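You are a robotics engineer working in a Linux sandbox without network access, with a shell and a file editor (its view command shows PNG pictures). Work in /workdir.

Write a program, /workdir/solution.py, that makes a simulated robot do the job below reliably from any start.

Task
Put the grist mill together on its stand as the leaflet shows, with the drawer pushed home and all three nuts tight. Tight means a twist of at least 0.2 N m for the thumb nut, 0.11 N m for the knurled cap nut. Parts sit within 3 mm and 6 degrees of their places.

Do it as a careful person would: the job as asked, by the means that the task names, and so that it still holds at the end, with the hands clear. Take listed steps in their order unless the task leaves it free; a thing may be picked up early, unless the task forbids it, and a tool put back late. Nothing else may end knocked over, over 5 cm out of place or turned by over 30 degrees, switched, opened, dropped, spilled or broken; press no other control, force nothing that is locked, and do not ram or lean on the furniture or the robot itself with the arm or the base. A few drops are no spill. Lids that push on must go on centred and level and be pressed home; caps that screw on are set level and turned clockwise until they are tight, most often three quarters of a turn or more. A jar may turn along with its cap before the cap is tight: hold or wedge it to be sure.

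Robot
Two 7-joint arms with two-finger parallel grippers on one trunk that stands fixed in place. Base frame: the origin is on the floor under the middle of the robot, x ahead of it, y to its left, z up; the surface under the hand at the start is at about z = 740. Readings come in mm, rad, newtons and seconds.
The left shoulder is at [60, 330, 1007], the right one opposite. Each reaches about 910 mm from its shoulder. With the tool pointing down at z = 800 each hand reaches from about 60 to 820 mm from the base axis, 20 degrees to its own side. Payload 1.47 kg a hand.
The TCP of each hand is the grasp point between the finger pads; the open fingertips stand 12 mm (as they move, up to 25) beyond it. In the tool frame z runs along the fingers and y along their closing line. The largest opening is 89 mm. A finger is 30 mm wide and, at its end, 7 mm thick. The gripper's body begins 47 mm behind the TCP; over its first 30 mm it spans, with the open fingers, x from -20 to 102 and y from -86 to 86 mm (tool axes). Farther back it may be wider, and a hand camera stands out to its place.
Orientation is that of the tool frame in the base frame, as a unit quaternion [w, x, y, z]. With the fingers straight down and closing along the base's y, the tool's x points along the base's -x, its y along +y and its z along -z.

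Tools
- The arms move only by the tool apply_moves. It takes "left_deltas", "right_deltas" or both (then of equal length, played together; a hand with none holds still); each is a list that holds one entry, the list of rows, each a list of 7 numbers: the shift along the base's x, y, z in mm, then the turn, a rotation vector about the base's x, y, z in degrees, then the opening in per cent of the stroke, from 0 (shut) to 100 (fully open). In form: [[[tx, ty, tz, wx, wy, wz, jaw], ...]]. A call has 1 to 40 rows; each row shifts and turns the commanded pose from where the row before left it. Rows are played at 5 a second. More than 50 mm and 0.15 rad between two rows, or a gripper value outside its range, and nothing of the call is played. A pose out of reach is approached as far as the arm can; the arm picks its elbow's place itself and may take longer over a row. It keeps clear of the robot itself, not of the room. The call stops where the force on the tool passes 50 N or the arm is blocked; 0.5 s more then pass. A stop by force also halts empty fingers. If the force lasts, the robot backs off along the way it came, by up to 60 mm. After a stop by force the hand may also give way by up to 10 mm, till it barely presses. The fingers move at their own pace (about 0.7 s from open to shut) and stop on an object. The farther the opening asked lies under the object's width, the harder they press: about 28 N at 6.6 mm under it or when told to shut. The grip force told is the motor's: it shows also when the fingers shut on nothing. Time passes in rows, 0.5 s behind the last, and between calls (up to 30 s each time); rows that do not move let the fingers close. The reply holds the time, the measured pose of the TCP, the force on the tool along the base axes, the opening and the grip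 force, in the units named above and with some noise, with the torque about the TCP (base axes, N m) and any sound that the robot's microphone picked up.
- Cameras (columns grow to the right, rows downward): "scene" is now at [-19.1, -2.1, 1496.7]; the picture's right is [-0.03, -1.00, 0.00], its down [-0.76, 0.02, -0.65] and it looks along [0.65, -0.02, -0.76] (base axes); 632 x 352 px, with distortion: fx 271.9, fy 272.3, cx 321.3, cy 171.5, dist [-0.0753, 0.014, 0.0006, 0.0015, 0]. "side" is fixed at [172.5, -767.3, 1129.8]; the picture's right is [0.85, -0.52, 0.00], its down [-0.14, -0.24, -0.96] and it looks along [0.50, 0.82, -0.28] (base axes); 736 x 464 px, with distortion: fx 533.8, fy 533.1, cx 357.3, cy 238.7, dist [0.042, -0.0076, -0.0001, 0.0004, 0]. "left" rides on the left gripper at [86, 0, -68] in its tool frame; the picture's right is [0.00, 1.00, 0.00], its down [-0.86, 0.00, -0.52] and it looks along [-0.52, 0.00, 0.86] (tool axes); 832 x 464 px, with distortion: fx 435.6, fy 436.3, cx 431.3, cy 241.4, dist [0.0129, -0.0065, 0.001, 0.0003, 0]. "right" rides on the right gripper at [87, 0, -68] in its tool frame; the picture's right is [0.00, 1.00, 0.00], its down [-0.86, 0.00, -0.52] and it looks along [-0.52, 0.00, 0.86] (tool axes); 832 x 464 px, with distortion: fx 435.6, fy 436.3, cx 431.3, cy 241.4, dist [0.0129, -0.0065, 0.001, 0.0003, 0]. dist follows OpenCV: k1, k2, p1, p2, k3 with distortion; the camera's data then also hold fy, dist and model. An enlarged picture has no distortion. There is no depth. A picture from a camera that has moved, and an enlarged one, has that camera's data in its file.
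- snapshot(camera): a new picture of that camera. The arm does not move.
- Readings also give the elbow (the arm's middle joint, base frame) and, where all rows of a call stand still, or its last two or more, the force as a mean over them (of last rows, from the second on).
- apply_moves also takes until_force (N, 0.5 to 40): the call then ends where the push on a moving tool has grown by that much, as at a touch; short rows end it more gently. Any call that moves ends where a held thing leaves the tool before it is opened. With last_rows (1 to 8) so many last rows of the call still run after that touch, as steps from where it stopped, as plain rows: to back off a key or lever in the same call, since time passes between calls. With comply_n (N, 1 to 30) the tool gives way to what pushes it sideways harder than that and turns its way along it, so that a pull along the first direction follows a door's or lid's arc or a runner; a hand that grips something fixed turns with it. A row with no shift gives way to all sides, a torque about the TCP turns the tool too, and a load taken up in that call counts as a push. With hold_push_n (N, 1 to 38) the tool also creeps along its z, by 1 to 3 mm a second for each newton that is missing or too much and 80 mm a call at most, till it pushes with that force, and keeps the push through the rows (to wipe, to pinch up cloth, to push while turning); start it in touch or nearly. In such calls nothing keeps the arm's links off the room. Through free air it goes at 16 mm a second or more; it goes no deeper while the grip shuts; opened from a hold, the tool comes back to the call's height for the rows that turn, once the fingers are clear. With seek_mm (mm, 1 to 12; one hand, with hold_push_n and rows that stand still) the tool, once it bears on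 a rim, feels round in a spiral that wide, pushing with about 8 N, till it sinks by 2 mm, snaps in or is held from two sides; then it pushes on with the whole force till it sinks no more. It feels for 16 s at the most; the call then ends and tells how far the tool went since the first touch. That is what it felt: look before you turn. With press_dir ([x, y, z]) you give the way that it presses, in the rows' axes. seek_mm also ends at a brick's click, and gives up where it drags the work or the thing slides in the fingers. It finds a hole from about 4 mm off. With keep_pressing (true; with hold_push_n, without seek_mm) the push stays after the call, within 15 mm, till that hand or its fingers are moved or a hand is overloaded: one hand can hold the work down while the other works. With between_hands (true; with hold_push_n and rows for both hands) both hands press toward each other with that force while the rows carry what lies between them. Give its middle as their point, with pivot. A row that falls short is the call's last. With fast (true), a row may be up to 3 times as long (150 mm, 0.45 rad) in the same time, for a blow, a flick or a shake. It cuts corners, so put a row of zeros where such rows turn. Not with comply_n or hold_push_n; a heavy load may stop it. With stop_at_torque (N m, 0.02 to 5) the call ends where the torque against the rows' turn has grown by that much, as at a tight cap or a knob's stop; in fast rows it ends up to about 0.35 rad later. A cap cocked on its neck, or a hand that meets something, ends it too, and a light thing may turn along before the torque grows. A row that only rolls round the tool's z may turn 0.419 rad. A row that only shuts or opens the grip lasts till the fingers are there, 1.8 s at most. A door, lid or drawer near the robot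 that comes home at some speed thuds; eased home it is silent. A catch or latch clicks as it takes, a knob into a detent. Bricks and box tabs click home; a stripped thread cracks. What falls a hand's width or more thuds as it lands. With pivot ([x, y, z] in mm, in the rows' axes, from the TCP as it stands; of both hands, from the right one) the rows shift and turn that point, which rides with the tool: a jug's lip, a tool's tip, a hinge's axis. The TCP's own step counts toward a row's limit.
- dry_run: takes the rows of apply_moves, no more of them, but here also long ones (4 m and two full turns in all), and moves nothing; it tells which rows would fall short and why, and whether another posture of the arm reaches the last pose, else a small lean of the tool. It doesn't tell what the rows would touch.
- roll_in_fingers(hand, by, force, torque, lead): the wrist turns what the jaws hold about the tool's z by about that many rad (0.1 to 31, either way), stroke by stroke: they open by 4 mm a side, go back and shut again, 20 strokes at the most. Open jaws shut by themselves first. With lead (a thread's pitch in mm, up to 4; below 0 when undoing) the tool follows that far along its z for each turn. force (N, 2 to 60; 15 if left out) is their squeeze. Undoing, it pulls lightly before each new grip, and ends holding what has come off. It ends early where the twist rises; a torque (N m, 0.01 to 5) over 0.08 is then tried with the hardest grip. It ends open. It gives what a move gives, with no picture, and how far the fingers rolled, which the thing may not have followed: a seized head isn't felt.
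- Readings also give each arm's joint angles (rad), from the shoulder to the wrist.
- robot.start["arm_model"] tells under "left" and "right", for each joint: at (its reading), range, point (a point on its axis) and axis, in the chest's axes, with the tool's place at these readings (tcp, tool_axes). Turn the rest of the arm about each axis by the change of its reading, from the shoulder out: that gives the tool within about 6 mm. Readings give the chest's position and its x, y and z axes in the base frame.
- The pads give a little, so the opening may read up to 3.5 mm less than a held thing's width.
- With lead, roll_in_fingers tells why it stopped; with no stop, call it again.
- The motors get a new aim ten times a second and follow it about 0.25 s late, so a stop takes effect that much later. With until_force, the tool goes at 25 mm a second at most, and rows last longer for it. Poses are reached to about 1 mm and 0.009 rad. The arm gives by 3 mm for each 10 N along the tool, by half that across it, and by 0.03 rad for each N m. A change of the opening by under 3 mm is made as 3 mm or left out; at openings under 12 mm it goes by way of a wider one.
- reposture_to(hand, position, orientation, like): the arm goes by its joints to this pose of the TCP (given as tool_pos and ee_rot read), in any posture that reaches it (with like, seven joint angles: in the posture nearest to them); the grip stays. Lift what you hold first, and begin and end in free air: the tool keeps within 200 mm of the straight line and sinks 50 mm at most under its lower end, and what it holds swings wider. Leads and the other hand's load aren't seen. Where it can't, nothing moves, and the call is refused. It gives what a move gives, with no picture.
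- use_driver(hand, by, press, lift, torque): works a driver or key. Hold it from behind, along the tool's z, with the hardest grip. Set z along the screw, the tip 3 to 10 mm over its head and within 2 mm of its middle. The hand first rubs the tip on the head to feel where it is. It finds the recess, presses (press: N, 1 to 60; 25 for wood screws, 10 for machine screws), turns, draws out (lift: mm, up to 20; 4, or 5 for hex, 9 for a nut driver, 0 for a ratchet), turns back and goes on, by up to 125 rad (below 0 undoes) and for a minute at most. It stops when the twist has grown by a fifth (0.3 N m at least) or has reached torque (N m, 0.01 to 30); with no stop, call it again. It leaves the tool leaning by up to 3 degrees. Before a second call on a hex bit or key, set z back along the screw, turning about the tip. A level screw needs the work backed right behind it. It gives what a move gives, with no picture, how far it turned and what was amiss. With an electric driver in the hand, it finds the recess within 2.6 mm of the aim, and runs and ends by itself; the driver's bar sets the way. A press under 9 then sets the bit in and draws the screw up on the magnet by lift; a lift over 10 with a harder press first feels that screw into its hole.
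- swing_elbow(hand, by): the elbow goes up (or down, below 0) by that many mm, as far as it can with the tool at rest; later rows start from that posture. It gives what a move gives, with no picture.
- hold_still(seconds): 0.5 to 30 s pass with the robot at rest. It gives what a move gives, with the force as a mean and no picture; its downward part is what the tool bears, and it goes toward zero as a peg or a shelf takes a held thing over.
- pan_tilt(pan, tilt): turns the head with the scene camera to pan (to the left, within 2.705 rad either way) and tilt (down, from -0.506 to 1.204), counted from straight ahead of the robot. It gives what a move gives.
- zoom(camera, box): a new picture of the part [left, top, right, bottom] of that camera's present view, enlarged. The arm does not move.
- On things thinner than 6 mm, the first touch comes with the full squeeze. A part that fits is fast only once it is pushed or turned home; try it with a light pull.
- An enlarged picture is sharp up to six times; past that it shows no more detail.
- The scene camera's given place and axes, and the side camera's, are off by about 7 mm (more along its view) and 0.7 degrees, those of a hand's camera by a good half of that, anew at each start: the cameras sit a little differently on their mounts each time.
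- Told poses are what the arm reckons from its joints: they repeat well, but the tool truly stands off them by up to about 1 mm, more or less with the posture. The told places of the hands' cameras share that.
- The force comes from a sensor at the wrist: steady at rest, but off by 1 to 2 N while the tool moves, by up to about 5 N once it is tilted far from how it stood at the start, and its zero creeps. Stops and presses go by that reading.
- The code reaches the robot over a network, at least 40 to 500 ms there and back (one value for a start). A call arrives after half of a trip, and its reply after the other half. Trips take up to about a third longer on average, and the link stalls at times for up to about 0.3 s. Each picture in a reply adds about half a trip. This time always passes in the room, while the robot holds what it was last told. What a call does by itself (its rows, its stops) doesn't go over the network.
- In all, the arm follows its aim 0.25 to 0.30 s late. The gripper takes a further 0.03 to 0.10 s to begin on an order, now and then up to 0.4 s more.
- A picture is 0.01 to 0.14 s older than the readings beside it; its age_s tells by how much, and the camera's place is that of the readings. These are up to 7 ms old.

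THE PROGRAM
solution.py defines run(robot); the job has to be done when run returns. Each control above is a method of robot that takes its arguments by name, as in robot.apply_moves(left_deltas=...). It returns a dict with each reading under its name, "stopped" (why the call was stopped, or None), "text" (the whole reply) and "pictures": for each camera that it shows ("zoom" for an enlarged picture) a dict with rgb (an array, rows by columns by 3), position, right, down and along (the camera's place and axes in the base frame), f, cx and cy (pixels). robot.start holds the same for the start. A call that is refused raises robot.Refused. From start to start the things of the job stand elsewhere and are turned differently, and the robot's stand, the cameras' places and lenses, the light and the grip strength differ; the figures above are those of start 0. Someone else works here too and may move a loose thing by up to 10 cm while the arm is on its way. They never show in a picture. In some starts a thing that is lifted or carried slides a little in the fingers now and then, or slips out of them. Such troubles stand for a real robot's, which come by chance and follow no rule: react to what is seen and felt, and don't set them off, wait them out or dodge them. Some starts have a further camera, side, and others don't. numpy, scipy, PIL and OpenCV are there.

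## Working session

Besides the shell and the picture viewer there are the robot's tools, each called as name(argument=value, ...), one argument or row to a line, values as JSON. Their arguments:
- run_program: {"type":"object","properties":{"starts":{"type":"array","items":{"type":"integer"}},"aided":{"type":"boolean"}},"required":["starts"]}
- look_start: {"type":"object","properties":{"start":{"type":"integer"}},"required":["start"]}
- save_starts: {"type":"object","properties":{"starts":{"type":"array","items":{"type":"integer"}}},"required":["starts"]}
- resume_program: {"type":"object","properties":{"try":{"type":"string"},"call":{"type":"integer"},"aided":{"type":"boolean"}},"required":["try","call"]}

Start 0 reads:
time_s: 0.0
left_tool_pos: [359.2, 157.0, 1087.2]
left_ee_rot: [0.001, 0.0, 1.0, 0.0]
left_ft_force: [0.0, 0.0, 0.0]
left_moment: [0.0, 0.0, 0.0]
left_gripper_width: 89.0
left_grip_force: 0.0
left_joint angles: [0.986, -0.485, -0.349, 2.124, -0.162, 1.477, -2.452]
left_elbow: [24.0, 418.0, 1288.9]
right_tool_pos: [356.9, -161.2, 1118.6]
right_ee_rot: [0.0, 0.0, 1.0, 0.0]
right_ft_force: [0.0, 0.0, 0.0]
right_moment: [0.0, 0.0, 0.0]
right_gripper_width: 89.0
right_grip_force: 0.0
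right_joint angles: [1.134, -0.51, -0.442, 2.028, -0.209, 1.58, -2.402]
right_elbow: [37.0, -431.2, 1285.9]
chest position: [0.1, 0.2, 1007.0]
chest axes: [[1.0, 0.0, 0.0], [0.0, 1.0, 0.0], [0.0, 0.0, 1.0]]
head pan, tilt: [-0.024, 0.862]
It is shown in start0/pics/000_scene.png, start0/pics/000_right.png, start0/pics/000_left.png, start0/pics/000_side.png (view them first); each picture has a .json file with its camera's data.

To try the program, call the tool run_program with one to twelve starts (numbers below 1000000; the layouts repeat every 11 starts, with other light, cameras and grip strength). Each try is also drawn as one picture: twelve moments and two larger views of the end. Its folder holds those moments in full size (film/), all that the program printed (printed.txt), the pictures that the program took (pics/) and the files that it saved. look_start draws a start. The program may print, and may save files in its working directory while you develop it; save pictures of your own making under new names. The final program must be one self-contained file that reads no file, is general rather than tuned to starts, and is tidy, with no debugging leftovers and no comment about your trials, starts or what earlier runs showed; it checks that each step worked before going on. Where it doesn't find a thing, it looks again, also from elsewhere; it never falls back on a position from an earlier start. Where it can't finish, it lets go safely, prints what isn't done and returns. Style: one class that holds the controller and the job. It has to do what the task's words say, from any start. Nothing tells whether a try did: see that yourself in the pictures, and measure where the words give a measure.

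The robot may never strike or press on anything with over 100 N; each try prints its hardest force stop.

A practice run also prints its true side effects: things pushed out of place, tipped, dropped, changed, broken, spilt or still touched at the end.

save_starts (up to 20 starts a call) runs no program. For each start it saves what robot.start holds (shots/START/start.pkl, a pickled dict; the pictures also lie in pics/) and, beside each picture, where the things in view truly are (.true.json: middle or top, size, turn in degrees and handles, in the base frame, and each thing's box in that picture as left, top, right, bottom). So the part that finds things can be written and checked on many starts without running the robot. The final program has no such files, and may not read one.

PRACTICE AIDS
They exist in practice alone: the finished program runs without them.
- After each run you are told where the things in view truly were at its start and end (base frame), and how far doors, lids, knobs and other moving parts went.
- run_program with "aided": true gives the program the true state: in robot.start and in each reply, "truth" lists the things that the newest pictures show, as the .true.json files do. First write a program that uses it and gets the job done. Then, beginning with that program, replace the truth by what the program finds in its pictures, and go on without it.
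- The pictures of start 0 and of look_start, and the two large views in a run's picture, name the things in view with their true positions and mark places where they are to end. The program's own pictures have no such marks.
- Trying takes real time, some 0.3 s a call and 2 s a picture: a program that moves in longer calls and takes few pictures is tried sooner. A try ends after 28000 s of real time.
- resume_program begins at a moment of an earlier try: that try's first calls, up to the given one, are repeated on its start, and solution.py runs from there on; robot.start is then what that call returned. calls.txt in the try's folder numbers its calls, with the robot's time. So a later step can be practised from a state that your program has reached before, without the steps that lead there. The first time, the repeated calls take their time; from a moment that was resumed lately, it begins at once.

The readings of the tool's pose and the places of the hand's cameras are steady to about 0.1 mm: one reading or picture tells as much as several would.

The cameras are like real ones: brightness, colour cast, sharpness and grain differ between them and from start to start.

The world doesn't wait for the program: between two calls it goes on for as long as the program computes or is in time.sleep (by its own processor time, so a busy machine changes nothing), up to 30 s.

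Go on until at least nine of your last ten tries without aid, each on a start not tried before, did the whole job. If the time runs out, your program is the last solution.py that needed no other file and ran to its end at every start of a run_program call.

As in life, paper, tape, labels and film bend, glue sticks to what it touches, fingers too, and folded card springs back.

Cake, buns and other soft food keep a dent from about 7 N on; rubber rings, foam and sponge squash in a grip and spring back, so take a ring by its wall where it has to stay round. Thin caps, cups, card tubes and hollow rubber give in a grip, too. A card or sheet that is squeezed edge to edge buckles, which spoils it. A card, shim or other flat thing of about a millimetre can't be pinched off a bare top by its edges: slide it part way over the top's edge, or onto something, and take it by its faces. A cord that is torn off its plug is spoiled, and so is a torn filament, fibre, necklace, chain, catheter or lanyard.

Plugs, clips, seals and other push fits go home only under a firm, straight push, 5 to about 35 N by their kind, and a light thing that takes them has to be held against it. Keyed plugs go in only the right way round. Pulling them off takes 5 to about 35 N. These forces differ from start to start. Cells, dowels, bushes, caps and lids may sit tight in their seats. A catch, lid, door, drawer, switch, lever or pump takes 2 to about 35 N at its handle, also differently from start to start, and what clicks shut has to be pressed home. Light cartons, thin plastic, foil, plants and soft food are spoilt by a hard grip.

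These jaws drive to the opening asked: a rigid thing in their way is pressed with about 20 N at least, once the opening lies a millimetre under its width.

```bash
cd /workdir; ls -laR . | head -50; cat start0/pics/*.json; nproc; free -g; python3 -c "import cv2, scipy, numpy; print(cv2.__version__, scipy.__version__, numpy.__version__)"
```

```text
.:
total 16
drwxr-xr-x  4 agent agent 4096 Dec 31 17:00 .
drwxr-xr-x 22 root  root  4096 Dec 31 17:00 ..
drwxr-xr-x  2 agent agent 4096 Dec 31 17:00 pics
drwxr-xr-x  3 agent agent 4096 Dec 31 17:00 start0

./pics:
total 8
drwxr-xr-x 2 agent agent 4096 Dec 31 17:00 .
drwxr-xr-x 4 agent agent 4096 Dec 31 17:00 ..

./start0:
total 12
drwxr-xr-x 3 agent agent 4096 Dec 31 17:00 .
drwxr-xr-x 4 agent agent 4096 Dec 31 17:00 ..
drwxr-xr-x 2 agent agent 4096 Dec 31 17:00 pics

./start0/pics:
total 1628
drwxr-xr-x 2 agent agent   4096 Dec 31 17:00 .
drwxr-xr-x 3 agent agent   4096 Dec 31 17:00 ..
-rw-r--r-- 1 agent agent    271 Jan  1  1970 000_left.json
-rw-r--r-- 1 agent agent 464120 Jan  1  1970 000_left.png
-rw-r--r-- 1 agent agent    263 Jan  1  1970 000_right.json
-rw-r--r-- 1 agent agent 485347 Jan  1  1970 000_right.png
-rw-r--r-- 1 agent agent    273 Jan  1  1970 000_scene.json
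-rw-r--r-- 1 agent agent 302857 Jan  1  1970 000_scene.png
-rw-r--r-- 1 agent agent    274 Jan  1  1970 000_side.json
-rw-r--r-- 1 agent agent 382229 Jan  1  1970 000_side.png
{"position": [271.9, 155.9, 1154.9], "right": [-0.0002, 1.0, -0.0014], "down": [0.8547, 0.0009, 0.519], "along": [0.5191, -0.0011, -0.8547], "f": 435.6, "cx": 431.3, "cy": 241.4, "fy": 436.3, "dist": [0.0129, -0.0065, 0.001, 0.0003, 0], "model": "radial", "age_s": 0.045}{"position": [270.3, -160.5, 1185.4], "right": [-0.0, 1.0, 0.0001], "down": [0.8552, -0.0, 0.5182], "along": [0.5182, 0.0, -0.8552], "f": 435.6, "cx": 431.3, "cy": 241.4, "fy": 436.3, "dist": [0.0129, -0.0065, 0.001, 0.0003, 0], "model": "radial", "age_s": 0.042}{"position": [-19.1, -2.1, 1496.7], "right": [-0.0251, -0.9997, 0.0], "down": [-0.7591, 0.0191, -0.6507], "along": [0.6505, -0.0164, -0.7593], "f": 271.9, "cx": 321.3, "cy": 171.5, "fy": 272.3, "dist": [-0.0753, 0.014, 0.0006, 0.0015, 0], "model": "radial", "age_s": 0.029}{"position": [172.5, -767.3, 1129.8], "right": [0.8521, -0.5234, 0.0], "down": [-0.1448, -0.2358, -0.961], "along": [0.5029, 0.8189, -0.2767], "f": 533.8, "cx": 357.3, "cy": 238.7, "fy": 533.1, "dist": [0.042, -0.0076, -0.0001, 0.0004, 0], "model": "radial", "age_s": 0.065}2
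               total        used        free      shared  buff/cache   available
Mem:               3           0           3           0           0           3
Swap:              0           0           0
4.12.0 1.16.1 2.3.5
```

View /workdir/start0/pics/000_scene.png

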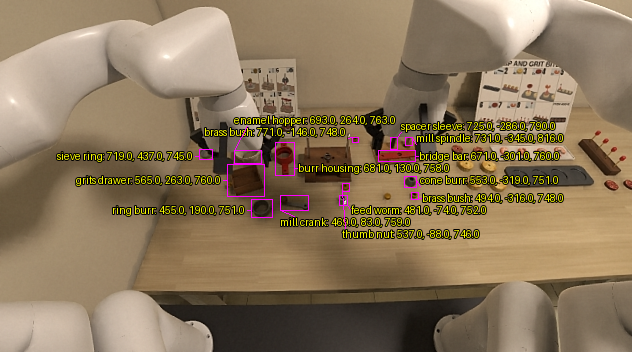

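View /workdir/start0/pics/000_right.png

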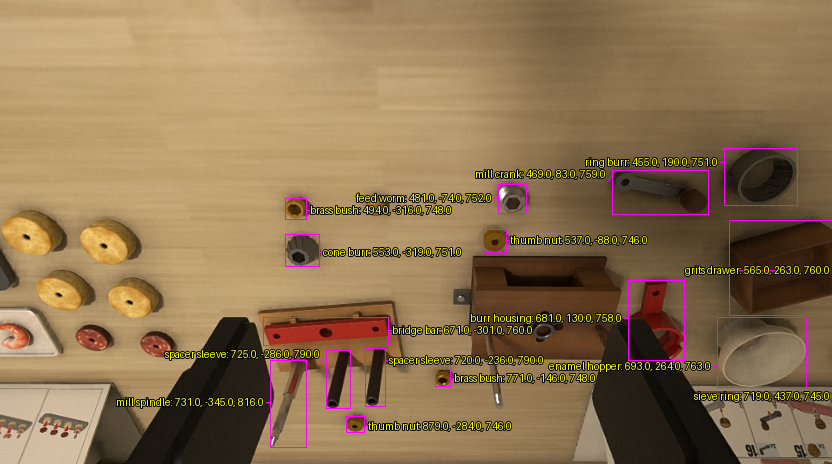

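View /workdir/start0/pics/000_left.png

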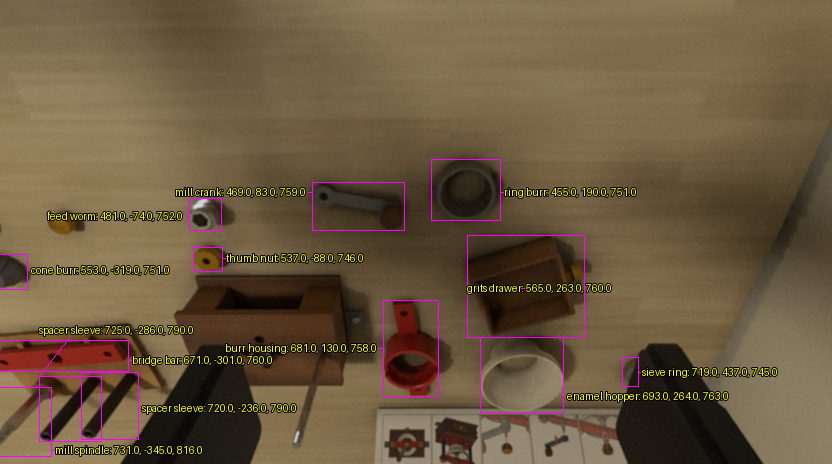

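View /workdir/start0/pics/000_side.png

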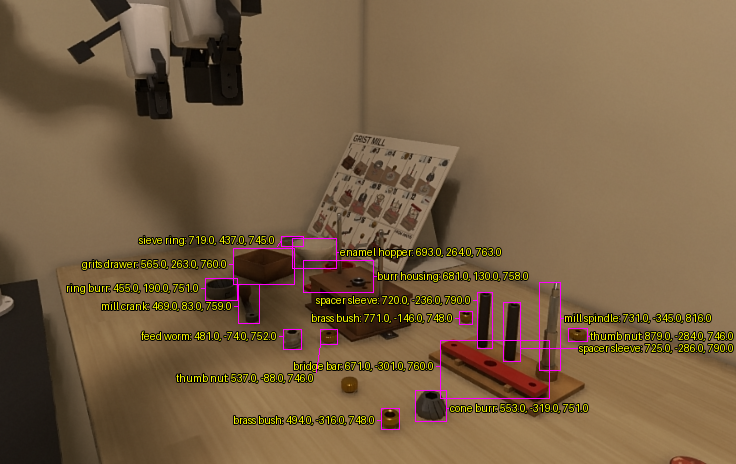

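save_starts(
  starts=[0,1,2,3,4,5,6,7,8,9,10],
)

```text
shots/0: start.pkl, pics/000_scene.true.json, pics/000_right.true.json, pics/000_left.true.json, pics/000_side.true.json
shots/1: start.pkl, pics/000_scene.true.json, pics/000_right.true.json, pics/000_left.true.json, pics/000_side.true.json
shots/2: start.pkl, pics/000_scene.true.json, pics/000_right.true.json, pics/000_left.true.json, pics/000_side.true.json
shots/3: start.pkl, pics/000_scene.true.json, pics/000_right.true.json, pics/000_left.true.json, pics/000_side.true.json
shots/4: start.pkl, pics/000_scene.true.json, pics/000_right.true.json, pics/000_left.true.json, pics/000_side.true.json
shots/5: start.pkl, pics/000_scene.true.json, pics/000_right.true.json, pics/000_left.true.json, pics/000_side.true.json
shots/6: start.pkl, pics/000_scene.true.json, pics/000_right.true.json, pics/000_left.true.json, pics/000_side.true.json
shots/7: start.pkl, pics/000_scene.true.json, pics/000_right.true.json, pics/000_left.true.json, pics/000_side.true.json
shots/8: start.pkl, pics/000_scene.true.json, pics/000_right.true.json, pics/000_left.true.json, pics/000_side.true.json
shots/9: start.pkl, pics/000_scene.true.json, pics/000_right.true.json, pics/000_left.true.json, pics/000_side.true.json
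shots/10: start.pkl, pics/000_scene.true.json, pics/000_right.true.json, pics/000_left.true.json, pics/000_side.true.json
```

```bash
cd /workdir; ls -R . | head -80
```

```text
.:
pics
shots
start0

./pics:

./shots:
0
1
10
2
3
4
5
6
7
8
9

./shots/0:
pics
start.pkl

./shots/0/pics:
000_left.json
000_left.png
000_left.true.json
000_right.json
000_right.png
000_right.true.json
000_scene.json
000_scene.png
000_scene.true.json
000_side.json
000_side.png
000_side.true.json

./shots/1:
pics
start.pkl

./shots/1/pics:
000_left.json
000_left.png
000_left.true.json
000_right.json
000_right.png
000_right.true.json
000_scene.json
000_scene.png
000_scene.true.json
000_side.json
000_side.png
000_side.true.json

./shots/10:
pics
start.pkl

./shots/10/pics:
000_left.json
000_left.png
000_left.true.json
000_right.json
000_right.png
000_right.true.json
000_scene.json
000_scene.png
000_scene.true.json
000_side.json
000_side.png
000_side.true.json

./shots/2:
pics
start.pkl

./shots/2/pics:
000_left.json
```

```bash
cd /workdir; cat shots/0/pics/000_scene.true.json; echo; cat shots/0/pics/000_right.true.json; echo; python3 -c "
import pickle
d=pickle.load(open('shots/0/start.pkl','rb'))
for k,v in d.items():
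    if k=='pictures':
        for c,p in v.items(): print(c,{a:(b if a!='rgb' else b.shape) for a,b in p.items()})
    else: print(k,':',v)
"
```

```text
{"time_s": 0.0, "things": [{"name": "grits drawer", "centre": [565.0, 263.0, 760.0], "size": [85.0, 115.0, 40.0], "yaw": -160.0, "tilt": 0, "foot_top_z": [740.0, 780.0], "box": [227, 164, 264, 196]}, {"name": "sieve ring", "centre": [719.0, 437.0, 745.0], "size": [56.0, 56.0, 11.0], "yaw": 85.0, "tilt": 0, "foot_top_z": [740.0, 751.0], "box": [199, 149, 212, 159]}, {"name": "brass bush", "centre": [494.0, -316.0, 748.0], "size": [22.0, 22.0, 16.0], "yaw": -40.0, "tilt": 0, "foot_top_z": [740.0, 756.0], "box": [411, 192, 418, 199]}, {"name": "brass bush", "centre": [771.0, -146.0, 748.0], "size": [22.0, 22.0, 16.0], "yaw": 152.0, "tilt": 0, "foot_top_z": [740.0, 756.0], "box": [352, 137, 358, 142]}, {"name": "mill spindle", "centre": [731.0, -345.0, 816.0], "size": [20.0, 20.0, 136.0], "yaw": -84.0, "tilt": 0, "foot_top_z": [748.0, 884.0], "box": [405, 137, 412, 145]}, {"name": "cone burr", "centre": [553.0, -319.0, 751.0], "size": [38.0, 38.0, 22.0], "yaw": 148.0, "tilt": 0, "foot_top_z": [740.0, 762.0], "box": [404, 176, 416, 187]}, {"name": "feed worm", "centre": [481.0, -74.0, 752.0], "size": [27.0, 27.0, 24.0], "yaw": 128.0, "tilt": 0, "foot_top_z": [740.0, 764.0], "box": [339, 195, 347, 205]}, {"name": "burr housing", "centre": [681.0, 130.0, 758.0], "size": [160.0, 66.0, 36.0], "yaw": 6.0, "tilt": 0, "foot_top_z": [740.0, 776.0], "box": [275, 142, 294, 175]}, {"name": "ring burr", "centre": [455.0, 190.0, 751.0], "size": [57.0, 66.0, 22.0], "yaw": 8.0, "tilt": 0, "foot_top_z": [740.0, 762.0], "box": [251, 199, 272, 217]}, {"name": "enamel hopper", "centre": [693.0, 264.0, 763.0], "size": [99.0, 97.0, 47.0], "yaw":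 86.0, "tilt": 0, "foot_top_z": [740.0, 787.0], "box": [234, 150, 261, 163]}, {"name": "spacer sleeve", "centre": [720.0, -236.0, 790.0], "size": [16.0, 15.0, 84.0], "yaw": -84.0, "tilt": 0, "foot_top_z": [748.0, 832.0]}, {"name": "spacer sleeve", "centre": [725.0, -286.0, 790.0], "size": [16.0, 15.0, 84.0], "yaw": -84.0, "tilt": 0, "foot_top_z": [748.0, 832.0], "box": [390, 137, 397, 149]}, {"name": "bridge bar", "centre": [671.0, -301.0, 760.0], "size": [160.0, 28.0, 8.0], "yaw": -84.0, "tilt": 0, "foot_top_z": [756.0, 764.0], "box": [378, 150, 415, 161]}, {"name": "mill crank", "centre": [469.0, 83.0, 759.0], "size": [92.0, 23.0, 38.0], "yaw": 79.0, "tilt": 0, "foot_top_z": [740.0, 778.0], "box": [280, 195, 308, 210]}, {"name": "thumb nut", "centre": [537.0, -88.0, 746.0], "size": [27.0, 26.0, 13.0], "yaw": -12.0, "tilt": 0, "foot_top_z": [740.0, 753.0], "box": [342, 183, 349, 191]}, {"name": "thumb nut", "centre": [879.0, -284.0, 746.0], "size": [27.0, 26.0, 13.0], "yaw": 175.0, "tilt": 0, "foot_top_z": [740.0, 753.0]}]}
{"time_s": 0.0, "things": [{"name": "grits drawer", "centre": [565.0, 263.0, 760.0], "size": [85.0, 115.0, 40.0], "yaw": -160.0, "tilt": 0, "foot_top_z": [740.0, 780.0], "box": [729, 220, 852, 315]}, {"name": "sieve ring", "centre": [719.0, 437.0, 745.0], "size": [56.0, 56.0, 11.0], "yaw": 85.0, "tilt": 0, "foot_top_z": [740.0, 751.0], "box": [836, 334, 873, 369]}, {"name": "brass bush", "centre": [494.0, -316.0, 748.0], "size": [22.0, 22.0, 16.0], "yaw": -40.0, "tilt": 0, "foot_top_z": [740.0, 756.0], "box": [285, 198, 306, 219]}, {"name": "brass bush", "centre": [771.0, -146.0, 748.0], "size": [22.0, 22.0, 16.0], "yaw": 152.0, "tilt": 0, "foot_top_z": [740.0, 756.0], "box": [435, 369, 450, 386]}, {"name": "mill spindle", "centre": [731.0, -345.0, 816.0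], "size": [20.0, 20.0, 136.0], "yaw": -84.0, "tilt": 0, "foot_top_z": [748.0, 884.0], "box": [270, 360, 306, 447]}, {"name": "cone burr", "centre": [553.0, -319.0, 751.0], "size": [38.0, 38.0, 22.0], "yaw": 148.0, "tilt": 0, "foot_top_z": [740.0, 762.0], "box": [285, 234, 319, 266]}, {"name": "feed worm", "centre": [481.0, -74.0, 752.0], "size": [27.0, 27.0, 24.0], "yaw": 128.0, "tilt": 0, "foot_top_z": [740.0, 764.0], "box": [498, 184, 526, 213]}, {"name": "burr housing", "centre": [681.0, 130.0, 758.0], "size": [160.0, 66.0, 36.0], "yaw": 6.0, "tilt": 0, "foot_top_z": [740.0, 776.0], "box": [628, 280, 684, 360]}, {"name": "ring burr", "centre": [455.0, 190.0, 751.0], "size": [57.0, 66.0, 22.0], "yaw": 8.0, "tilt": 0, "foot_top_z": [740.0, 762.0], "box": [724, 148, 797, 205]}, {"name": "enamel hopper", "centre": [693.0, 264.0, 763.0], "size": [99.0, 97.0, 47.0], "yaw": 86.0, "tilt": 0, "foot_top_z": [740.0, 787.0], "box": [717, 317, 806, 387]}, {"name": "spacer sleeve", "centre": [720.0, -236.0, 790.0], "size": [16.0, 15.0, 84.0], "yaw": -84.0, "tilt": 0, "foot_top_z": [748.0, 832.0], "box": [365, 348, 385, 406]}, {"name": "spacer sleeve", "centre": [725.0, -286.0, 790.0], "size": [16.0, 15.0, 84.0], "yaw": -84.0, "tilt": 0, "foot_top_z": [748.0, 832.0], "box": [326, 350, 350, 408]}, {"name": "bridge bar", "centre": [671.0, -301.0, 760.0], "size": [160.0, 28.0, 8.0], "yaw": -84.0, "tilt": 0, "foot_top_z": [756.0, 764.0], "box": [263, 317, 388, 345]}, {"name": "mill crank", "centre": [469.0, 83.0, 759.0], "size": [92.0, 23.0, 38.0], "yaw": 79.0, "tilt": 0, "foot_top_z": [740.0, 778.0], "box": [612, 170, 708, 214]}, {"name": "thumb nut", "centre": [537.0, -88.0, 746.0], "size": [27.0, 26.0, 13.0], "yaw": -12.0, "tilt": 0, "foot_top_z": [740.0, 753.0], "box": [483, 229, 506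, 252]}, {"name": "thumb nut", "centre": [879.0, -284.0, 746.0], "size": [27.0, 26.0, 13.0], "yaw": 175.0, "tilt": 0, "foot_top_z": [740.0, 753.0], "box": [346, 416, 364, 432]}]}
stopped : None
text : time_s: 0.0
left_tool_pos: [359.2, 157.0, 1087.2]
left_ee_rot: [0.001, 0.0, 1.0, 0.0]
left_ft_force: [0.0, 0.0, 0.0]
left_moment: [0.0, 0.0, 0.0]
left_gripper_width: 89.0
left_grip_force: 0.0
left_joint angles: [0.986, -0.485, -0.349, 2.124, -0.162, 1.477, -2.452]
left_elbow: [24.0, 418.0, 1288.9]
right_tool_pos: [356.9, -161.2, 1118.6]
right_ee_rot: [0.0, 0.0, 1.0, 0.0]
right_ft_force: [0.0, 0.0, 0.0]
right_moment: [0.0, 0.0, 0.0]
right_gripper_width: 89.0
right_grip_force: 0.0
right_joint angles: [1.134, -0.51, -0.442, 2.028, -0.209, 1.58, -2.402]
right_elbow: [37.0, -431.2, 1285.9]
chest position: [0.1, 0.2, 1007.0]
chest axes: [[1.0, 0.0, 0.0], [0.0, 1.0, 0.0], [0.0, 0.0, 1.0]]
head pan, tilt: [-0.024, 0.862]
time_s : 0.0
left_tool_pos : [359.2, 157.0, 1087.2]
left_ee_rot : [0.001, 0.0, 1.0, 0.0]
left_ft_force : [0.0, 0.0, 0.0]
left_moment : [0.0, 0.0, 0.0]
left_gripper_width : 89.0
left_grip_force : 0.0
left_joint angles : [0.986, -0.485, -0.349, 2.124, -0.162, 1.477, -2.452]
left_elbow : [24.0, 418.0, 1288.9]
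right_tool_pos : [356.9, -161.2, 1118.6]
right_ee_rot : [0.0, 0.0, 1.0, 0.0]
right_ft_force : [0.0, 0.0, 0.0]
right_moment : [0.0, 0.0, 0.0]
right_gripper_width : 89.0
right_grip_force : 0.0
right_joint angles : [1.134, -0.51, -0.442, 2.028, -0.209, 1.58, -2.402]
right_elbow : [37.0, -431.2, 1285.9]
chest position : [0.1, 0.2, 1007.0]
chest axes : [[1.0, 0.0, 0.0], [0.0, 1.0, 0.0], [0.0, 0.0, 1.0]]
head pan, tilt : [-0.024, 0.862]
scene {'position': array([ -19.1,   -2.1, 1496.7]), 'right': array([-0.0251, -0.9997,  0.    ]), 'down': array([-0.7591,  0.0191, -0.6507]), 'along': array([ 0.6505, -0.0164, -0.7593]), 'f': 271.9, 'cx': 321.3, 'cy': 171.5, 'fy': 272.3, 'dist': array([-0.0753,  0.014 ,  0.0006,  0.0015,  0.    ]), 'model': 'radial', 'age_s': 0.029, 'rgb': (352, 632, 3)}
right {'position': array([ 270.3, -160.5, 1185.4]), 'right': array([-0.e+00,  1.e+00,  1.e-04]), 'down': array([ 0.8552, -0.    ,  0.5182]), 'along': array([ 0.5182,  0.    , -0.8552]), 'f': 435.6, 'cx': 431.3, 'cy': 241.4, 'fy': 436.3, 'dist': array([ 0.0129, -0.0065,  0.001 ,  0.0003,  0.    ]), 'model': 'radial', 'age_s': 0.042, 'rgb': (464, 832, 3)}
left {'position': array([ 271.9,  155.9, 1154.9]), 'right': array([-2.0e-04,  1.0e+00, -1.4e-03]), 'down': array([0.8547, 0.0009, 0.519 ]), 'along': array([ 0.5191, -0.0011, -0.8547]), 'f': 435.6, 'cx': 431.3, 'cy': 241.4, 'fy': 436.3, 'dist': array([ 0.0129, -0.0065,  0.001 ,  0.0003,  0.    ]), 'model': 'radial', 'age_s': 0.045, 'rgb': (464, 832, 3)}
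side {'position': array([ 172.5, -767.3, 1129.8]), 'right': array([ 0.8521, -0.5234,  0.    ]), 'down': array([-0.1448, -0.2358, -0.961 ]), 'along': array([ 0.5029,  0.8189, -0.2767]), 'f': 533.8, 'cx': 357.3, 'cy': 238.7, 'fy': 533.1, 'dist': array([ 0.042 , -0.0076, -0.0001,  0.0004,  0.    ]), 'model': 'radial', 'age_s': 0.065, 'rgb': (464, 736, 3)}
arm_model : {'left': {'at': [0.98681, -0.4852, -0.34941, 2.12441, -0.16179, 1.47655, -2.45149], 'range': [[-3.05433, 3.05433], [-2.02458, 2.05949], [-3.05433, 3.05433], [-0.05236, 3.15905], [-3.05433, 3.05433], [-1.65806, 3.10669], [-3.05433, 3.05433]], 'point': [[60.0, 330.0, 0.0], [60.0, 330.0, 0.0], [-15.3, 444.0, 259.2], [23.7, 417.5, 282.2], [300.1, 205.5, 326.7], [300.1, 205.5, 326.7], [358.9, 157.1, 229.9]], 'axis': [[0.0, 0.0, -1.0], [0.8343, 0.5513, 0.0], [0.2571, -0.3891, -0.8846], [0.6169, 0.7707, -0.1597], [-0.7679, 0.6339, 0.0924], [0.6366, 0.7712, 0.0007], [-0.0018, 0.0005, 1.0]], 'slides': [False, False, False, False, False, False, False], 'tcp': [359.1, 157.0, 80.1], 'tool_axes': [[-1.0, -0.0001, -0.0018], [-0.0001, 1.0, -0.0005], [0.0018, -0.0005, -1.0]]}, 'right': {'at': [1.13411, -0.50929, -0.44139, 2.02807, -0.20979, 1.5797, -2.4007], 'range': [[-3.05433, 3.05433], [-2.02458, 2.05949], [-3.05433, 3.05433], [-0.05236, 3.15905], [-3.05433, 3.05433], [-1.65806, 3.10669], [-3.05433, 3.05433]], 'point': [[60.0, -330.0, 0.0], [60.0, -330.0, 0.0], [-0.4, -459.4, 255.8], [37.4, -431.4, 279.0], [300.5, -212.7, 358.2], [300.5, -212.7, 358.2], [356.7, -161.3, 261.3]], 'axis': [[0.0, 0.0, 1.0], [-0.9062, 0.4229, 0.0], [-0.2062, -0.4418, 0.8731], [-0.6616, 0.7203, 0.2083], [0.7379, 0.6748, 0.0101], [-0.6749, 0.7379, 0.0], [0.0009, 0.0008, -1.0]], 'slides': [False, False, False, False, False, False, False], 'tcp': [356.8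, -161.2, 111.5], 'tool_axes': [[-1.0, 0.0, -0.0009], [0.0, 1.0, 0.0008], [0.0009, 0.0008, -1.0]]}}
```

```bash
cd /workdir; python3 -c "
import json,glob
for s in range(11):
    seen={}
    for f in sorted(glob.glob(f'shots/{s}/pics/*.true.json')):
        for t in json.load(open(f))['things']:
            seen[(t['name'],tuple(t['centre']))]=t
    print('---',s)
    for k in sorted(seen):
        t=seen[k]; print('  ',t['name'],t['centre'],t['size'],t['yaw'],t['tilt'],t['foot_top_z'],{a:b for a,b in t.items() if a not in ('name','centre','size','yaw','tilt','foot_top_z','box')})
"
python3 -c "
from PIL import Image
import os
W=Image.new('RGB',(632*3,352*4))
for s in range(11):
    im=Image.open(f'/workdir/shots/{s}/pics/000_scene.png'); print(im.size)
    W.paste(im,((s%3)*632,(s//3)*352))
os.makedirs('/workdir/v',exist_ok=True)
W.save('/workdir/v/scenes.png')
"
```

```text
--- 0
   brass bush [494.0, -316.0, 748.0] [22.0, 22.0, 16.0] -40.0 0 [740.0, 756.0] {}
   brass bush [771.0, -146.0, 748.0] [22.0, 22.0, 16.0] 152.0 0 [740.0, 756.0] {}
   bridge bar [671.0, -301.0, 760.0] [160.0, 28.0, 8.0] -84.0 0 [756.0, 764.0] {}
   burr housing [681.0, 130.0, 758.0] [160.0, 66.0, 36.0] 6.0 0 [740.0, 776.0] {}
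   cone burr [553.0, -319.0, 751.0] [38.0, 38.0, 22.0] 148.0 0 [740.0, 762.0] {}
   enamel hopper [693.0, 264.0, 763.0] [99.0, 97.0, 47.0] 86.0 0 [740.0, 787.0] {}
   feed worm [481.0, -74.0, 752.0] [27.0, 27.0, 24.0] 128.0 0 [740.0, 764.0] {}
   grits drawer [565.0, 263.0, 760.0] [85.0, 115.0, 40.0] -160.0 0 [740.0, 780.0] {}
   mill crank [469.0, 83.0, 759.0] [92.0, 23.0, 38.0] 79.0 0 [740.0, 778.0] {}
   mill spindle [731.0, -345.0, 816.0] [20.0, 20.0, 136.0] -84.0 0 [748.0, 884.0] {}
   ring burr [455.0, 190.0, 751.0] [57.0, 66.0, 22.0] 8.0 0 [740.0, 762.0] {}
   sieve ring [719.0, 437.0, 745.0] [56.0, 56.0, 11.0] 85.0 0 [740.0, 751.0] {}
   spacer sleeve [720.0, -236.0, 790.0] [16.0, 15.0, 84.0] -84.0 0 [748.0, 832.0] {}
   spacer sleeve [725.0, -286.0, 790.0] [16.0, 15.0, 84.0] -84.0 0 [748.0, 832.0] {}
   thumb nut [537.0, -88.0, 746.0] [27.0, 26.0, 13.0] -12.0 0 [740.0, 753.0] {}
   thumb nut [879.0, -284.0, 746.0] [27.0, 26.0, 13.0] 175.0 0 [740.0, 753.0] {}
--- 1
   brass bush [801.0, -286.0, 748.0] [22.0, 22.0, 16.0] 149.0 0 [740.0, 756.0] {}
   brass bush [902.0, -203.0, 748.0] [22.0, 22.0, 16.0] 162.0 0 [740.0, 756.0] {}
   bridge bar [631.0, -334.0, 760.0] [160.0, 28.0, 8.0] -101.0 0 [756.0, 764.0] {}
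   burr housing [658.0, 115.0, 758.0] [160.0, 66.0, 36.0] 20.0 0 [740.0, 776.0] {}
   cone burr [518.0, -249.0, 751.0] [38.0, 38.0, 22.0] 173.0 0 [740.0, 762.0] {}
   enamel hopper [718.0, 413.0, 763.0] [99.0, 97.0, 47.0] 7.0 0 [740.0, 787.0] {}
   feed worm [453.0, -265.0, 752.0] [27.0, 27.0, 24.0] -10.0 0 [740.0, 764.0] {}
   grits drawer [578.0, 399.0, 760.0] [85.0, 115.0, 40.0] 11.0 0 [740.0, 780.0] {}
   mill crank [359.0, 235.0, 759.0] [92.0, 23.0, 38.0] 49.0 0 [740.0, 778.0] {}
   mill spindle [676.0, -393.0, 816.0] [20.0, 20.0, 136.0] -101.0 0 [748.0, 884.0] {}
   ring burr [542.0, 239.0, 751.0] [57.0, 66.0, 22.0] 0.0 0 [740.0, 762.0] {}
   sieve ring [506.0, -73.0, 745.0] [56.0, 56.0, 11.0] -124.0 0 [740.0, 751.0] {}
   spacer sleeve [688.0, -335.0, 790.0] [16.0, 15.0, 84.0] -101.0 0 [748.0, 832.0] {}
   spacer sleeve [697.0, -286.0, 790.0] [16.0, 15.0, 84.0] -101.0 0 [748.0, 832.0] {}
   thumb nut [505.0, 73.0, 746.0] [27.0, 26.0, 13.0] -86.0 0 [740.0, 753.0] {}
   thumb nut [715.0, -34.0, 746.0] [27.0, 26.0, 13.0] -31.0 0 [740.0, 753.0] {}
--- 2
   brass bush [688.0, -482.0, 748.0] [22.0, 22.0, 16.0] 92.0 0 [740.0, 756.0] {}
   brass bush [839.0, -355.0, 748.0] [22.0, 22.0, 16.0] -52.0 0 [740.0, 756.0] {}
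   bridge bar [691.0, -282.0, 760.0] [160.0, 28.0, 8.0] -92.0 0 [756.0, 764.0] {}
   burr housing [391.0, 71.0, 758.0] [160.0, 66.0, 36.0] -79.0 0 [740.0, 776.0] {}
   cone burr [719.0, -119.0, 751.0] [38.0, 38.0, 22.0] 91.0 0 [740.0, 762.0] {}
   enamel hopper [621.0, 379.0, 763.0] [99.0, 97.0, 47.0] -137.0 0 [740.0, 787.0] {}
   feed worm [884.0, -403.0, 752.0] [27.0, 27.0, 24.0] -14.0 0 [740.0, 764.0] {}
   grits drawer [348.0, 314.0, 760.0] [85.0, 115.0, 40.0] 117.0 0 [740.0, 780.0] {}
   mill crank [773.0, -32.0, 759.0] [92.0, 23.0, 38.0] -42.0 0 [740.0, 778.0] {}
   mill spindle [745.0, -334.0, 816.0] [20.0, 20.0, 136.0] -92.0 0 [748.0, 884.0] {}
   ring burr [525.0, 176.0, 751.0] [57.0, 66.0, 22.0] -40.0 0 [740.0, 762.0] {}
   sieve ring [686.0, 128.0, 745.0] [56.0, 56.0, 11.0] 48.0 0 [740.0, 751.0] {}
   spacer sleeve [747.0, -274.0, 790.0] [16.0, 15.0, 84.0] -92.0 0 [748.0, 832.0] {}
   spacer sleeve [749.0, -224.0, 790.0] [16.0, 15.0, 84.0] -92.0 0 [748.0, 832.0] {}
   thumb nut [558.0, -276.0, 746.0] [27.0, 26.0, 13.0] 113.0 0 [740.0, 753.0] {}
   thumb nut [615.0, -433.0, 746.0] [27.0, 26.0, 13.0] 110.0 0 [740.0, 753.0] {}
--- 3
   brass bush [536.0, -267.0, 748.0] [22.0, 22.0, 16.0] -173.0 0 [740.0, 756.0] {}
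   bridge bar [677.0, -245.0, 760.0] [160.0, 28.0, 8.0] -88.0 0 [756.0, 764.0] {}
   burr housing [769.0, 239.0, 758.0] [160.0, 66.0, 36.0] -99.0 0 [740.0, 776.0] {}
   cone burr [522.0, -4.0, 751.0] [38.0, 38.0, 22.0] 131.0 0 [740.0, 762.0] {}
   enamel hopper [728.0, 447.0, 763.0] [99.0, 97.0, 47.0] -87.0 0 [740.0, 787.0] {}
   feed worm [577.0, -131.0, 752.0] [27.0, 27.0, 24.0] -110.0 0 [740.0, 764.0] {}
   grits drawer [626.0, 314.0, 760.0] [85.0, 115.0, 40.0] -95.0 0 [740.0, 780.0] {}
   knurled cap nut [830.0, -348.0, 747.0] [22.0, 21.0, 15.0] -111.0 0 [740.0, 755.0] {}
   mill crank [396.0, 185.0, 759.0] [92.0, 23.0, 38.0] 109.0 0 [740.0, 778.0] {}
   mill spindle [734.0, -293.0, 816.0] [20.0, 20.0, 136.0] -88.0 0 [748.0, 884.0] {}
   ring burr [531.0, 496.0, 751.0] [57.0, 66.0, 22.0] -35.0 0 [740.0, 762.0] {}
   sieve ring [560.0, 141.0, 745.0] [56.0, 56.0, 11.0] 53.0 0 [740.0, 751.0] {}
   spacer sleeve [731.0, -183.0, 790.0] [16.0, 15.0, 84.0] -88.0 0 [748.0, 832.0] {}
   spacer sleeve [733.0, -233.0, 790.0] [16.0, 15.0, 84.0] -88.0 0 [748.0, 832.0] {}
   thumb nut [519.0, -205.0, 746.0] [27.0, 26.0, 13.0] -19.0 0 [740.0, 753.0] {}
   thumb nut [598.0, -190.0, 746.0] [27.0, 26.0, 13.0] -144.0 0 [740.0, 753.0] {}
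--- 4
   brass bush [440.0, -200.0, 748.0] [22.0, 22.0, 16.0] -94.0 0 [740.0, 756.0] {}
   brass bush [817.0, -184.0, 748.0] [22.0, 22.0, 16.0] -113.0 0 [740.0, 756.0] {}
   bridge bar [636.0, -301.0, 760.0] [160.0, 28.0, 8.0] -67.0 0 [756.0, 764.0] {}
   burr housing [599.0, 130.0, 758.0] [160.0, 66.0, 36.0] -171.0 0 [740.0, 776.0] {}
   cone burr [762.0, -505.0, 751.0] [38.0, 38.0, 22.0] 111.0 0 [740.0, 762.0] {}
   enamel hopper [698.0, 253.0, 763.0] [99.0, 97.0, 47.0] -169.0 0 [740.0, 787.0] {}
   feed worm [723.0, -145.0, 752.0] [27.0, 27.0, 24.0] 4.0 0 [740.0, 764.0] {}
   grits drawer [430.0, 404.0, 760.0] [85.0, 115.0, 40.0] -121.0 0 [740.0, 780.0] {}
   mill crank [578.0, 294.0, 759.0] [92.0, 23.0, 38.0] -119.0 0 [740.0, 778.0] {}
   mill spindle [708.0, -325.0, 816.0] [20.0, 20.0, 136.0] -67.0 0 [748.0, 884.0] {}
   ring burr [502.0, -98.0, 751.0] [57.0, 66.0, 22.0] 154.0 0 [740.0, 762.0] {}
   sieve ring [338.0, 71.0, 745.0] [56.0, 56.0, 11.0] -124.0 0 [740.0, 751.0] {}
   spacer sleeve [664.0, -224.0, 790.0] [16.0, 15.0, 84.0] -67.0 0 [748.0, 832.0] {}
   spacer sleeve [684.0, -270.0, 790.0] [16.0, 15.0, 84.0] -67.0 0 [748.0, 832.0] {}
   thumb nut [749.0, -70.0, 746.0] [27.0, 26.0, 13.0] -100.0 0 [740.0, 753.0] {}
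   thumb nut [874.0, -455.0, 746.0] [27.0, 26.0, 13.0] 116.0 0 [740.0, 753.0] {}
--- 5
   brass bush [371.0, -124.0, 748.0] [22.0, 22.0, 16.0] 71.0 0 [740.0, 756.0] {}
   brass bush [562.0, -194.0, 748.0] [22.0, 22.0, 16.0] 157.0 0 [740.0, 756.0] {}
   bridge bar [719.0, -284.0, 760.0] [160.0, 28.0, 8.0] -72.0 0 [756.0, 764.0] {}
   burr housing [697.0, 242.0, 758.0] [160.0, 66.0, 36.0] 163.0 0 [740.0, 776.0] {}
   cone burr [542.0, -131.0, 751.0] [38.0, 38.0, 22.0] 129.0 0 [740.0, 762.0] {}
   enamel hopper [748.0, 446.0, 763.0] [99.0, 97.0, 47.0] -146.0 0 [740.0, 787.0] {}
   feed worm [630.0, -169.0, 752.0] [27.0, 27.0, 24.0] 111.0 0 [740.0, 764.0] {}
   grits drawer [572.0, 393.0, 760.0] [85.0, 115.0, 40.0] -104.0 0 [740.0, 780.0] {}
   mill crank [845.0, 25.0, 759.0] [92.0, 23.0, 38.0] 15.0 0 [740.0, 778.0] {}
   mill spindle [788.0, -314.0, 816.0] [20.0, 20.0, 136.0] -72.0 0 [748.0, 884.0] {}
   ring burr [550.0, 126.0, 751.0] [57.0, 66.0, 22.0] 26.0 0 [740.0, 762.0] {}
   sieve ring [538.0, 5.0, 745.0] [56.0, 56.0, 11.0] 71.0 0 [740.0, 751.0] {}
   spacer sleeve [754.0, -209.0, 790.0] [16.0, 15.0, 84.0] -72.0 0 [748.0, 832.0] {}
   spacer sleeve [769.0, -257.0, 790.0] [16.0, 15.0, 84.0] -72.0 0 [748.0, 832.0] {}
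   thumb nut [502.0, -249.0, 746.0] [27.0, 26.0, 13.0] -48.0 0 [740.0, 753.0] {}
   thumb nut [679.0, -125.0, 746.0] [27.0, 26.0, 13.0] -86.0 0 [740.0, 753.0] {}
--- 6
   brass bush [393.0, -80.0, 748.0] [22.0, 22.0, 16.0] -105.0 0 [740.0, 756.0] {}
   brass bush [515.0, -399.0, 748.0] [22.0, 22.0, 16.0] -29.0 0 [740.0, 756.0] {}
   bridge bar [718.0, -265.0, 760.0] [160.0, 28.0, 8.0] -103.0 0 [756.0, 764.0] {}
   burr housing [734.0, 176.0, 758.0] [160.0, 66.0, 36.0] -88.0 0 [740.0, 776.0] {}
   cone burr [540.0, -169.0, 751.0] [38.0, 38.0, 22.0] 125.0 0 [740.0, 762.0] {}
   enamel hopper [706.0, 423.0, 763.0] [99.0, 97.0, 47.0] -29.0 0 [740.0, 787.0] {}
   feed worm [635.0, -385.0, 752.0] [27.0, 27.0, 24.0] 90.0 0 [740.0, 764.0] {}
   grits drawer [479.0, 342.0, 760.0] [85.0, 115.0, 40.0] 3.0 0 [740.0, 780.0] {}
   mill crank [556.0, 122.0, 759.0] [92.0, 23.0, 38.0] 114.0 0 [740.0, 778.0] {}
   mill spindle [762.0, -326.0, 816.0] [20.0, 20.0, 136.0] -103.0 0 [748.0, 884.0] {}
   ring burr [567.0, 229.0, 751.0] [57.0, 66.0, 22.0] 75.0 0 [740.0, 762.0] {}
   sieve ring [777.0, -10.0, 745.0] [56.0, 56.0, 11.0] -156.0 0 [740.0, 751.0] {}
   spacer sleeve [775.0, -268.0, 790.0] [16.0, 15.0, 84.0] -103.0 0 [748.0, 832.0] {}
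   spacer sleeve [786.0, -219.0, 790.0] [16.0, 15.0, 84.0] -103.0 0 [748.0, 832.0] {}
   thumb nut [465.0, -252.0, 746.0] [27.0, 26.0, 13.0] -10.0 0 [740.0, 753.0] {}
   thumb nut [465.0, 26.0, 746.0] [27.0, 26.0, 13.0] 33.0 0 [740.0, 753.0] {}
--- 7
   brass bush [449.0, 6.0, 748.0] [22.0, 22.0, 16.0] -18.0 0 [740.0, 756.0] {}
   brass bush [669.0, 102.0, 748.0] [22.0, 22.0, 16.0] -83.0 0 [740.0, 756.0] {}
   bridge bar [645.0, -239.0, 760.0] [160.0, 28.0, 8.0] -84.0 0 [756.0, 764.0] {}
   burr housing [688.0, 238.0, 758.0] [160.0, 66.0, 36.0] 169.0 0 [740.0, 776.0] {}
   cone burr [727.0, 80.0, 751.0] [38.0, 38.0, 22.0] -157.0 0 [740.0, 762.0] {}
   enamel hopper [705.0, 411.0, 763.0] [99.0, 97.0, 47.0] -2.0 0 [740.0, 787.0] {}
   feed worm [887.0, -106.0, 752.0] [27.0, 27.0, 24.0] -104.0 0 [740.0, 764.0] {}
   grits drawer [483.0, 362.0, 760.0] [85.0, 115.0, 40.0] -161.0 0 [740.0, 780.0] {}
   mill crank [460.0, -70.0, 759.0] [92.0, 23.0, 38.0] 147.0 0 [740.0, 778.0] {}
   mill spindle [705.0, -284.0, 816.0] [20.0, 20.0, 136.0] -84.0 0 [748.0, 884.0] {}
   ring burr [510.0, 176.0, 751.0] [57.0, 66.0, 22.0] -137.0 0 [740.0, 762.0] {}
   sieve ring [511.0, 75.0, 745.0] [56.0, 56.0, 11.0] 37.0 0 [740.0, 751.0] {}
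   spacer sleeve [695.0, -174.0, 790.0] [16.0, 15.0, 84.0] -84.0 0 [748.0, 832.0] {}
   spacer sleeve [700.0, -224.0, 790.0] [16.0, 15.0, 84.0] -84.0 0 [748.0, 832.0] {}
   thumb nut [749.0, 1.0, 746.0] [27.0, 26.0, 13.0] 0.0 0 [740.0, 753.0] {}
   thumb nut [808.0, -68.0, 746.0] [27.0, 26.0, 13.0] 93.0 0 [740.0, 753.0] {}
--- 8
   brass bush [504.0, -105.0, 748.0] [22.0, 22.0, 16.0] -127.0 0 [740.0, 756.0] {}
   brass bush [795.0, -131.0, 748.0] [22.0, 22.0, 16.0] -94.0 0 [740.0, 756.0] {}
   bridge bar [642.0, -315.0, 760.0] [160.0, 28.0, 8.0] -91.0 0 [756.0, 764.0] {}
   burr housing [626.0, 180.0, 758.0] [160.0, 66.0, 36.0] 151.0 0 [740.0, 776.0] {}
   cone burr [843.0, -293.0, 751.0] [38.0, 38.0, 22.0] -93.0 0 [740.0, 762.0] {}
   enamel hopper [697.0, 347.0, 763.0] [99.0, 97.0, 47.0] -163.0 0 [740.0, 787.0] {}
   feed worm [363.0, -311.0, 752.0] [27.0, 27.0, 24.0] 59.0 0 [740.0, 764.0] {}
   grits drawer [445.0, 304.0, 760.0] [85.0, 115.0, 40.0] -7.0 0 [740.0, 780.0] {}
   mill crank [790.0, -85.0, 759.0] [92.0, 23.0, 38.0] -2.0 0 [740.0, 778.0] {}
   mill spindle [697.0, -366.0, 816.0] [20.0, 20.0, 136.0] -91.0 0 [748.0, 884.0] {}
   ring burr [741.0, 55.0, 751.0] [57.0, 66.0, 22.0] 94.0 0 [740.0, 762.0] {}
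   sieve ring [426.0, -44.0, 745.0] [56.0, 56.0, 11.0] -4.0 0 [740.0, 751.0] {}
   spacer sleeve [698.0, -306.0, 790.0] [16.0, 15.0, 84.0] -91.0 0 [748.0, 832.0] {}
   spacer sleeve [699.0, -256.0, 790.0] [16.0, 15.0, 84.0] -91.0 0 [748.0, 832.0] {}
   thumb nut [510.0, -43.0, 746.0] [27.0, 26.0, 13.0] 45.0 0 [740.0, 753.0] {}
   thumb nut [685.0, -149.0, 746.0] [27.0, 26.0, 13.0] -92.0 0 [740.0, 753.0] {}
--- 9
   brass bush [602.0, -193.0, 748.0] [22.0, 22.0, 16.0] 87.0 0 [740.0, 756.0] {}
   brass bush [804.0, -8.0, 748.0] [22.0, 22.0, 16.0] -138.0 0 [740.0, 756.0] {}
   bridge bar [690.0, -175.0, 760.0] [160.0, 28.0, 8.0] -90.0 0 [756.0, 764.0] {}
   burr housing [722.0, 320.0, 758.0] [160.0, 66.0, 36.0] -77.0 0 [740.0, 776.0] {}
   cone burr [483.0, -333.0, 751.0] [38.0, 38.0, 22.0] -92.0 0 [740.0, 762.0] {}
   enamel hopper [703.0, 483.0, 763.0] [99.0, 97.0, 47.0] -103.0 0 [740.0, 787.0] {}
   feed worm [493.0, 99.0, 752.0] [27.0, 27.0, 24.0] 84.0 0 [740.0, 764.0] {}
   grits drawer [466.0, 471.0, 760.0] [85.0, 115.0, 40.0] -94.0 0 [740.0, 780.0] {}
   mill crank [759.0, 82.0, 759.0] [92.0, 23.0, 38.0] 131.0 0 [740.0, 778.0] {}
   mill spindle [746.0, -225.0, 816.0] [20.0, 20.0, 136.0] -90.0 0 [748.0, 884.0] {}
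   ring burr [405.0, 335.0, 751.0] [57.0, 66.0, 22.0] -3.0 0 [740.0, 762.0] {}
   sieve ring [474.0, 217.0, 745.0] [56.0, 56.0, 11.0] 17.0 0 [740.0, 751.0] {}
   spacer sleeve [746.0, -165.0, 790.0] [16.0, 15.0, 84.0] -90.0 0 [748.0, 832.0] {}
   spacer sleeve [746.0, -115.0, 790.0] [16.0, 15.0, 84.0] -90.0 0 [748.0, 832.0] {}
   thumb nut [529.0, -79.0, 746.0] [27.0, 26.0, 13.0] -68.0 0 [740.0, 753.0] {}
   thumb nut [626.0, -49.0, 746.0] [27.0, 26.0, 13.0] -69.0 0 [740.0, 753.0] {}
--- 10
   brass bush [542.0, -206.0, 748.0] [22.0, 22.0, 16.0] -164.0 0 [740.0, 756.0] {}
   brass bush [866.0, -233.0, 748.0] [22.0, 22.0, 16.0] 180.0 0 [740.0, 756.0] {}
   bridge bar [644.0, -332.0, 760.0] [160.0, 28.0, 8.0] -83.0 0 [756.0, 764.0] {}
   burr housing [810.0, -104.0, 758.0] [160.0, 66.0, 36.0] -164.0 0 [740.0, 776.0] {}
   cone burr [541.0, 59.0, 751.0] [38.0, 38.0, 22.0] -110.0 0 [740.0, 762.0] {}
   enamel hopper [678.0, 245.0, 763.0] [99.0, 97.0, 47.0] 96.0 0 [740.0, 787.0] {}
   feed worm [364.0, -153.0, 752.0] [27.0, 27.0, 24.0] -102.0 0 [740.0, 764.0] {}
   grits drawer [483.0, 345.0, 760.0] [85.0, 115.0, 40.0] -147.0 0 [740.0, 780.0] {}
   mill crank [714.0, -198.0, 759.0] [92.0, 23.0, 38.0] -6.0 0 [740.0, 778.0] {}
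   mill spindle [706.0, -374.0, 816.0] [20.0, 20.0, 136.0] -83.0 0 [748.0, 884.0] {}
   ring burr [416.0, 134.0, 751.0] [57.0, 66.0, 22.0] -49.0 0 [740.0, 762.0] {}
   sieve ring [673.0, 123.0, 745.0] [56.0, 56.0, 11.0] 123.0 0 [740.0, 751.0] {}
   spacer sleeve [692.0, -265.0, 790.0] [16.0, 15.0, 84.0] -83.0 0 [748.0, 832.0] {}
   spacer sleeve [699.0, -314.0, 790.0] [16.0, 15.0, 84.0] -83.0 0 [748.0, 832.0] {}
   thumb nut [457.0, -121.0, 746.0] [27.0, 26.0, 13.0] -93.0 0 [740.0, 753.0] {}
   thumb nut [472.0, -348.0, 746.0] [27.0, 26.0, 13.0] -69.0 0 [740.0, 753.0] {}
(632, 352)
(632, 352)
(632, 352)
(632, 352)
(632, 352)
(632, 352)
(632, 352)
(632, 352)
(632, 352)
(632, 352)
(632, 352)
```

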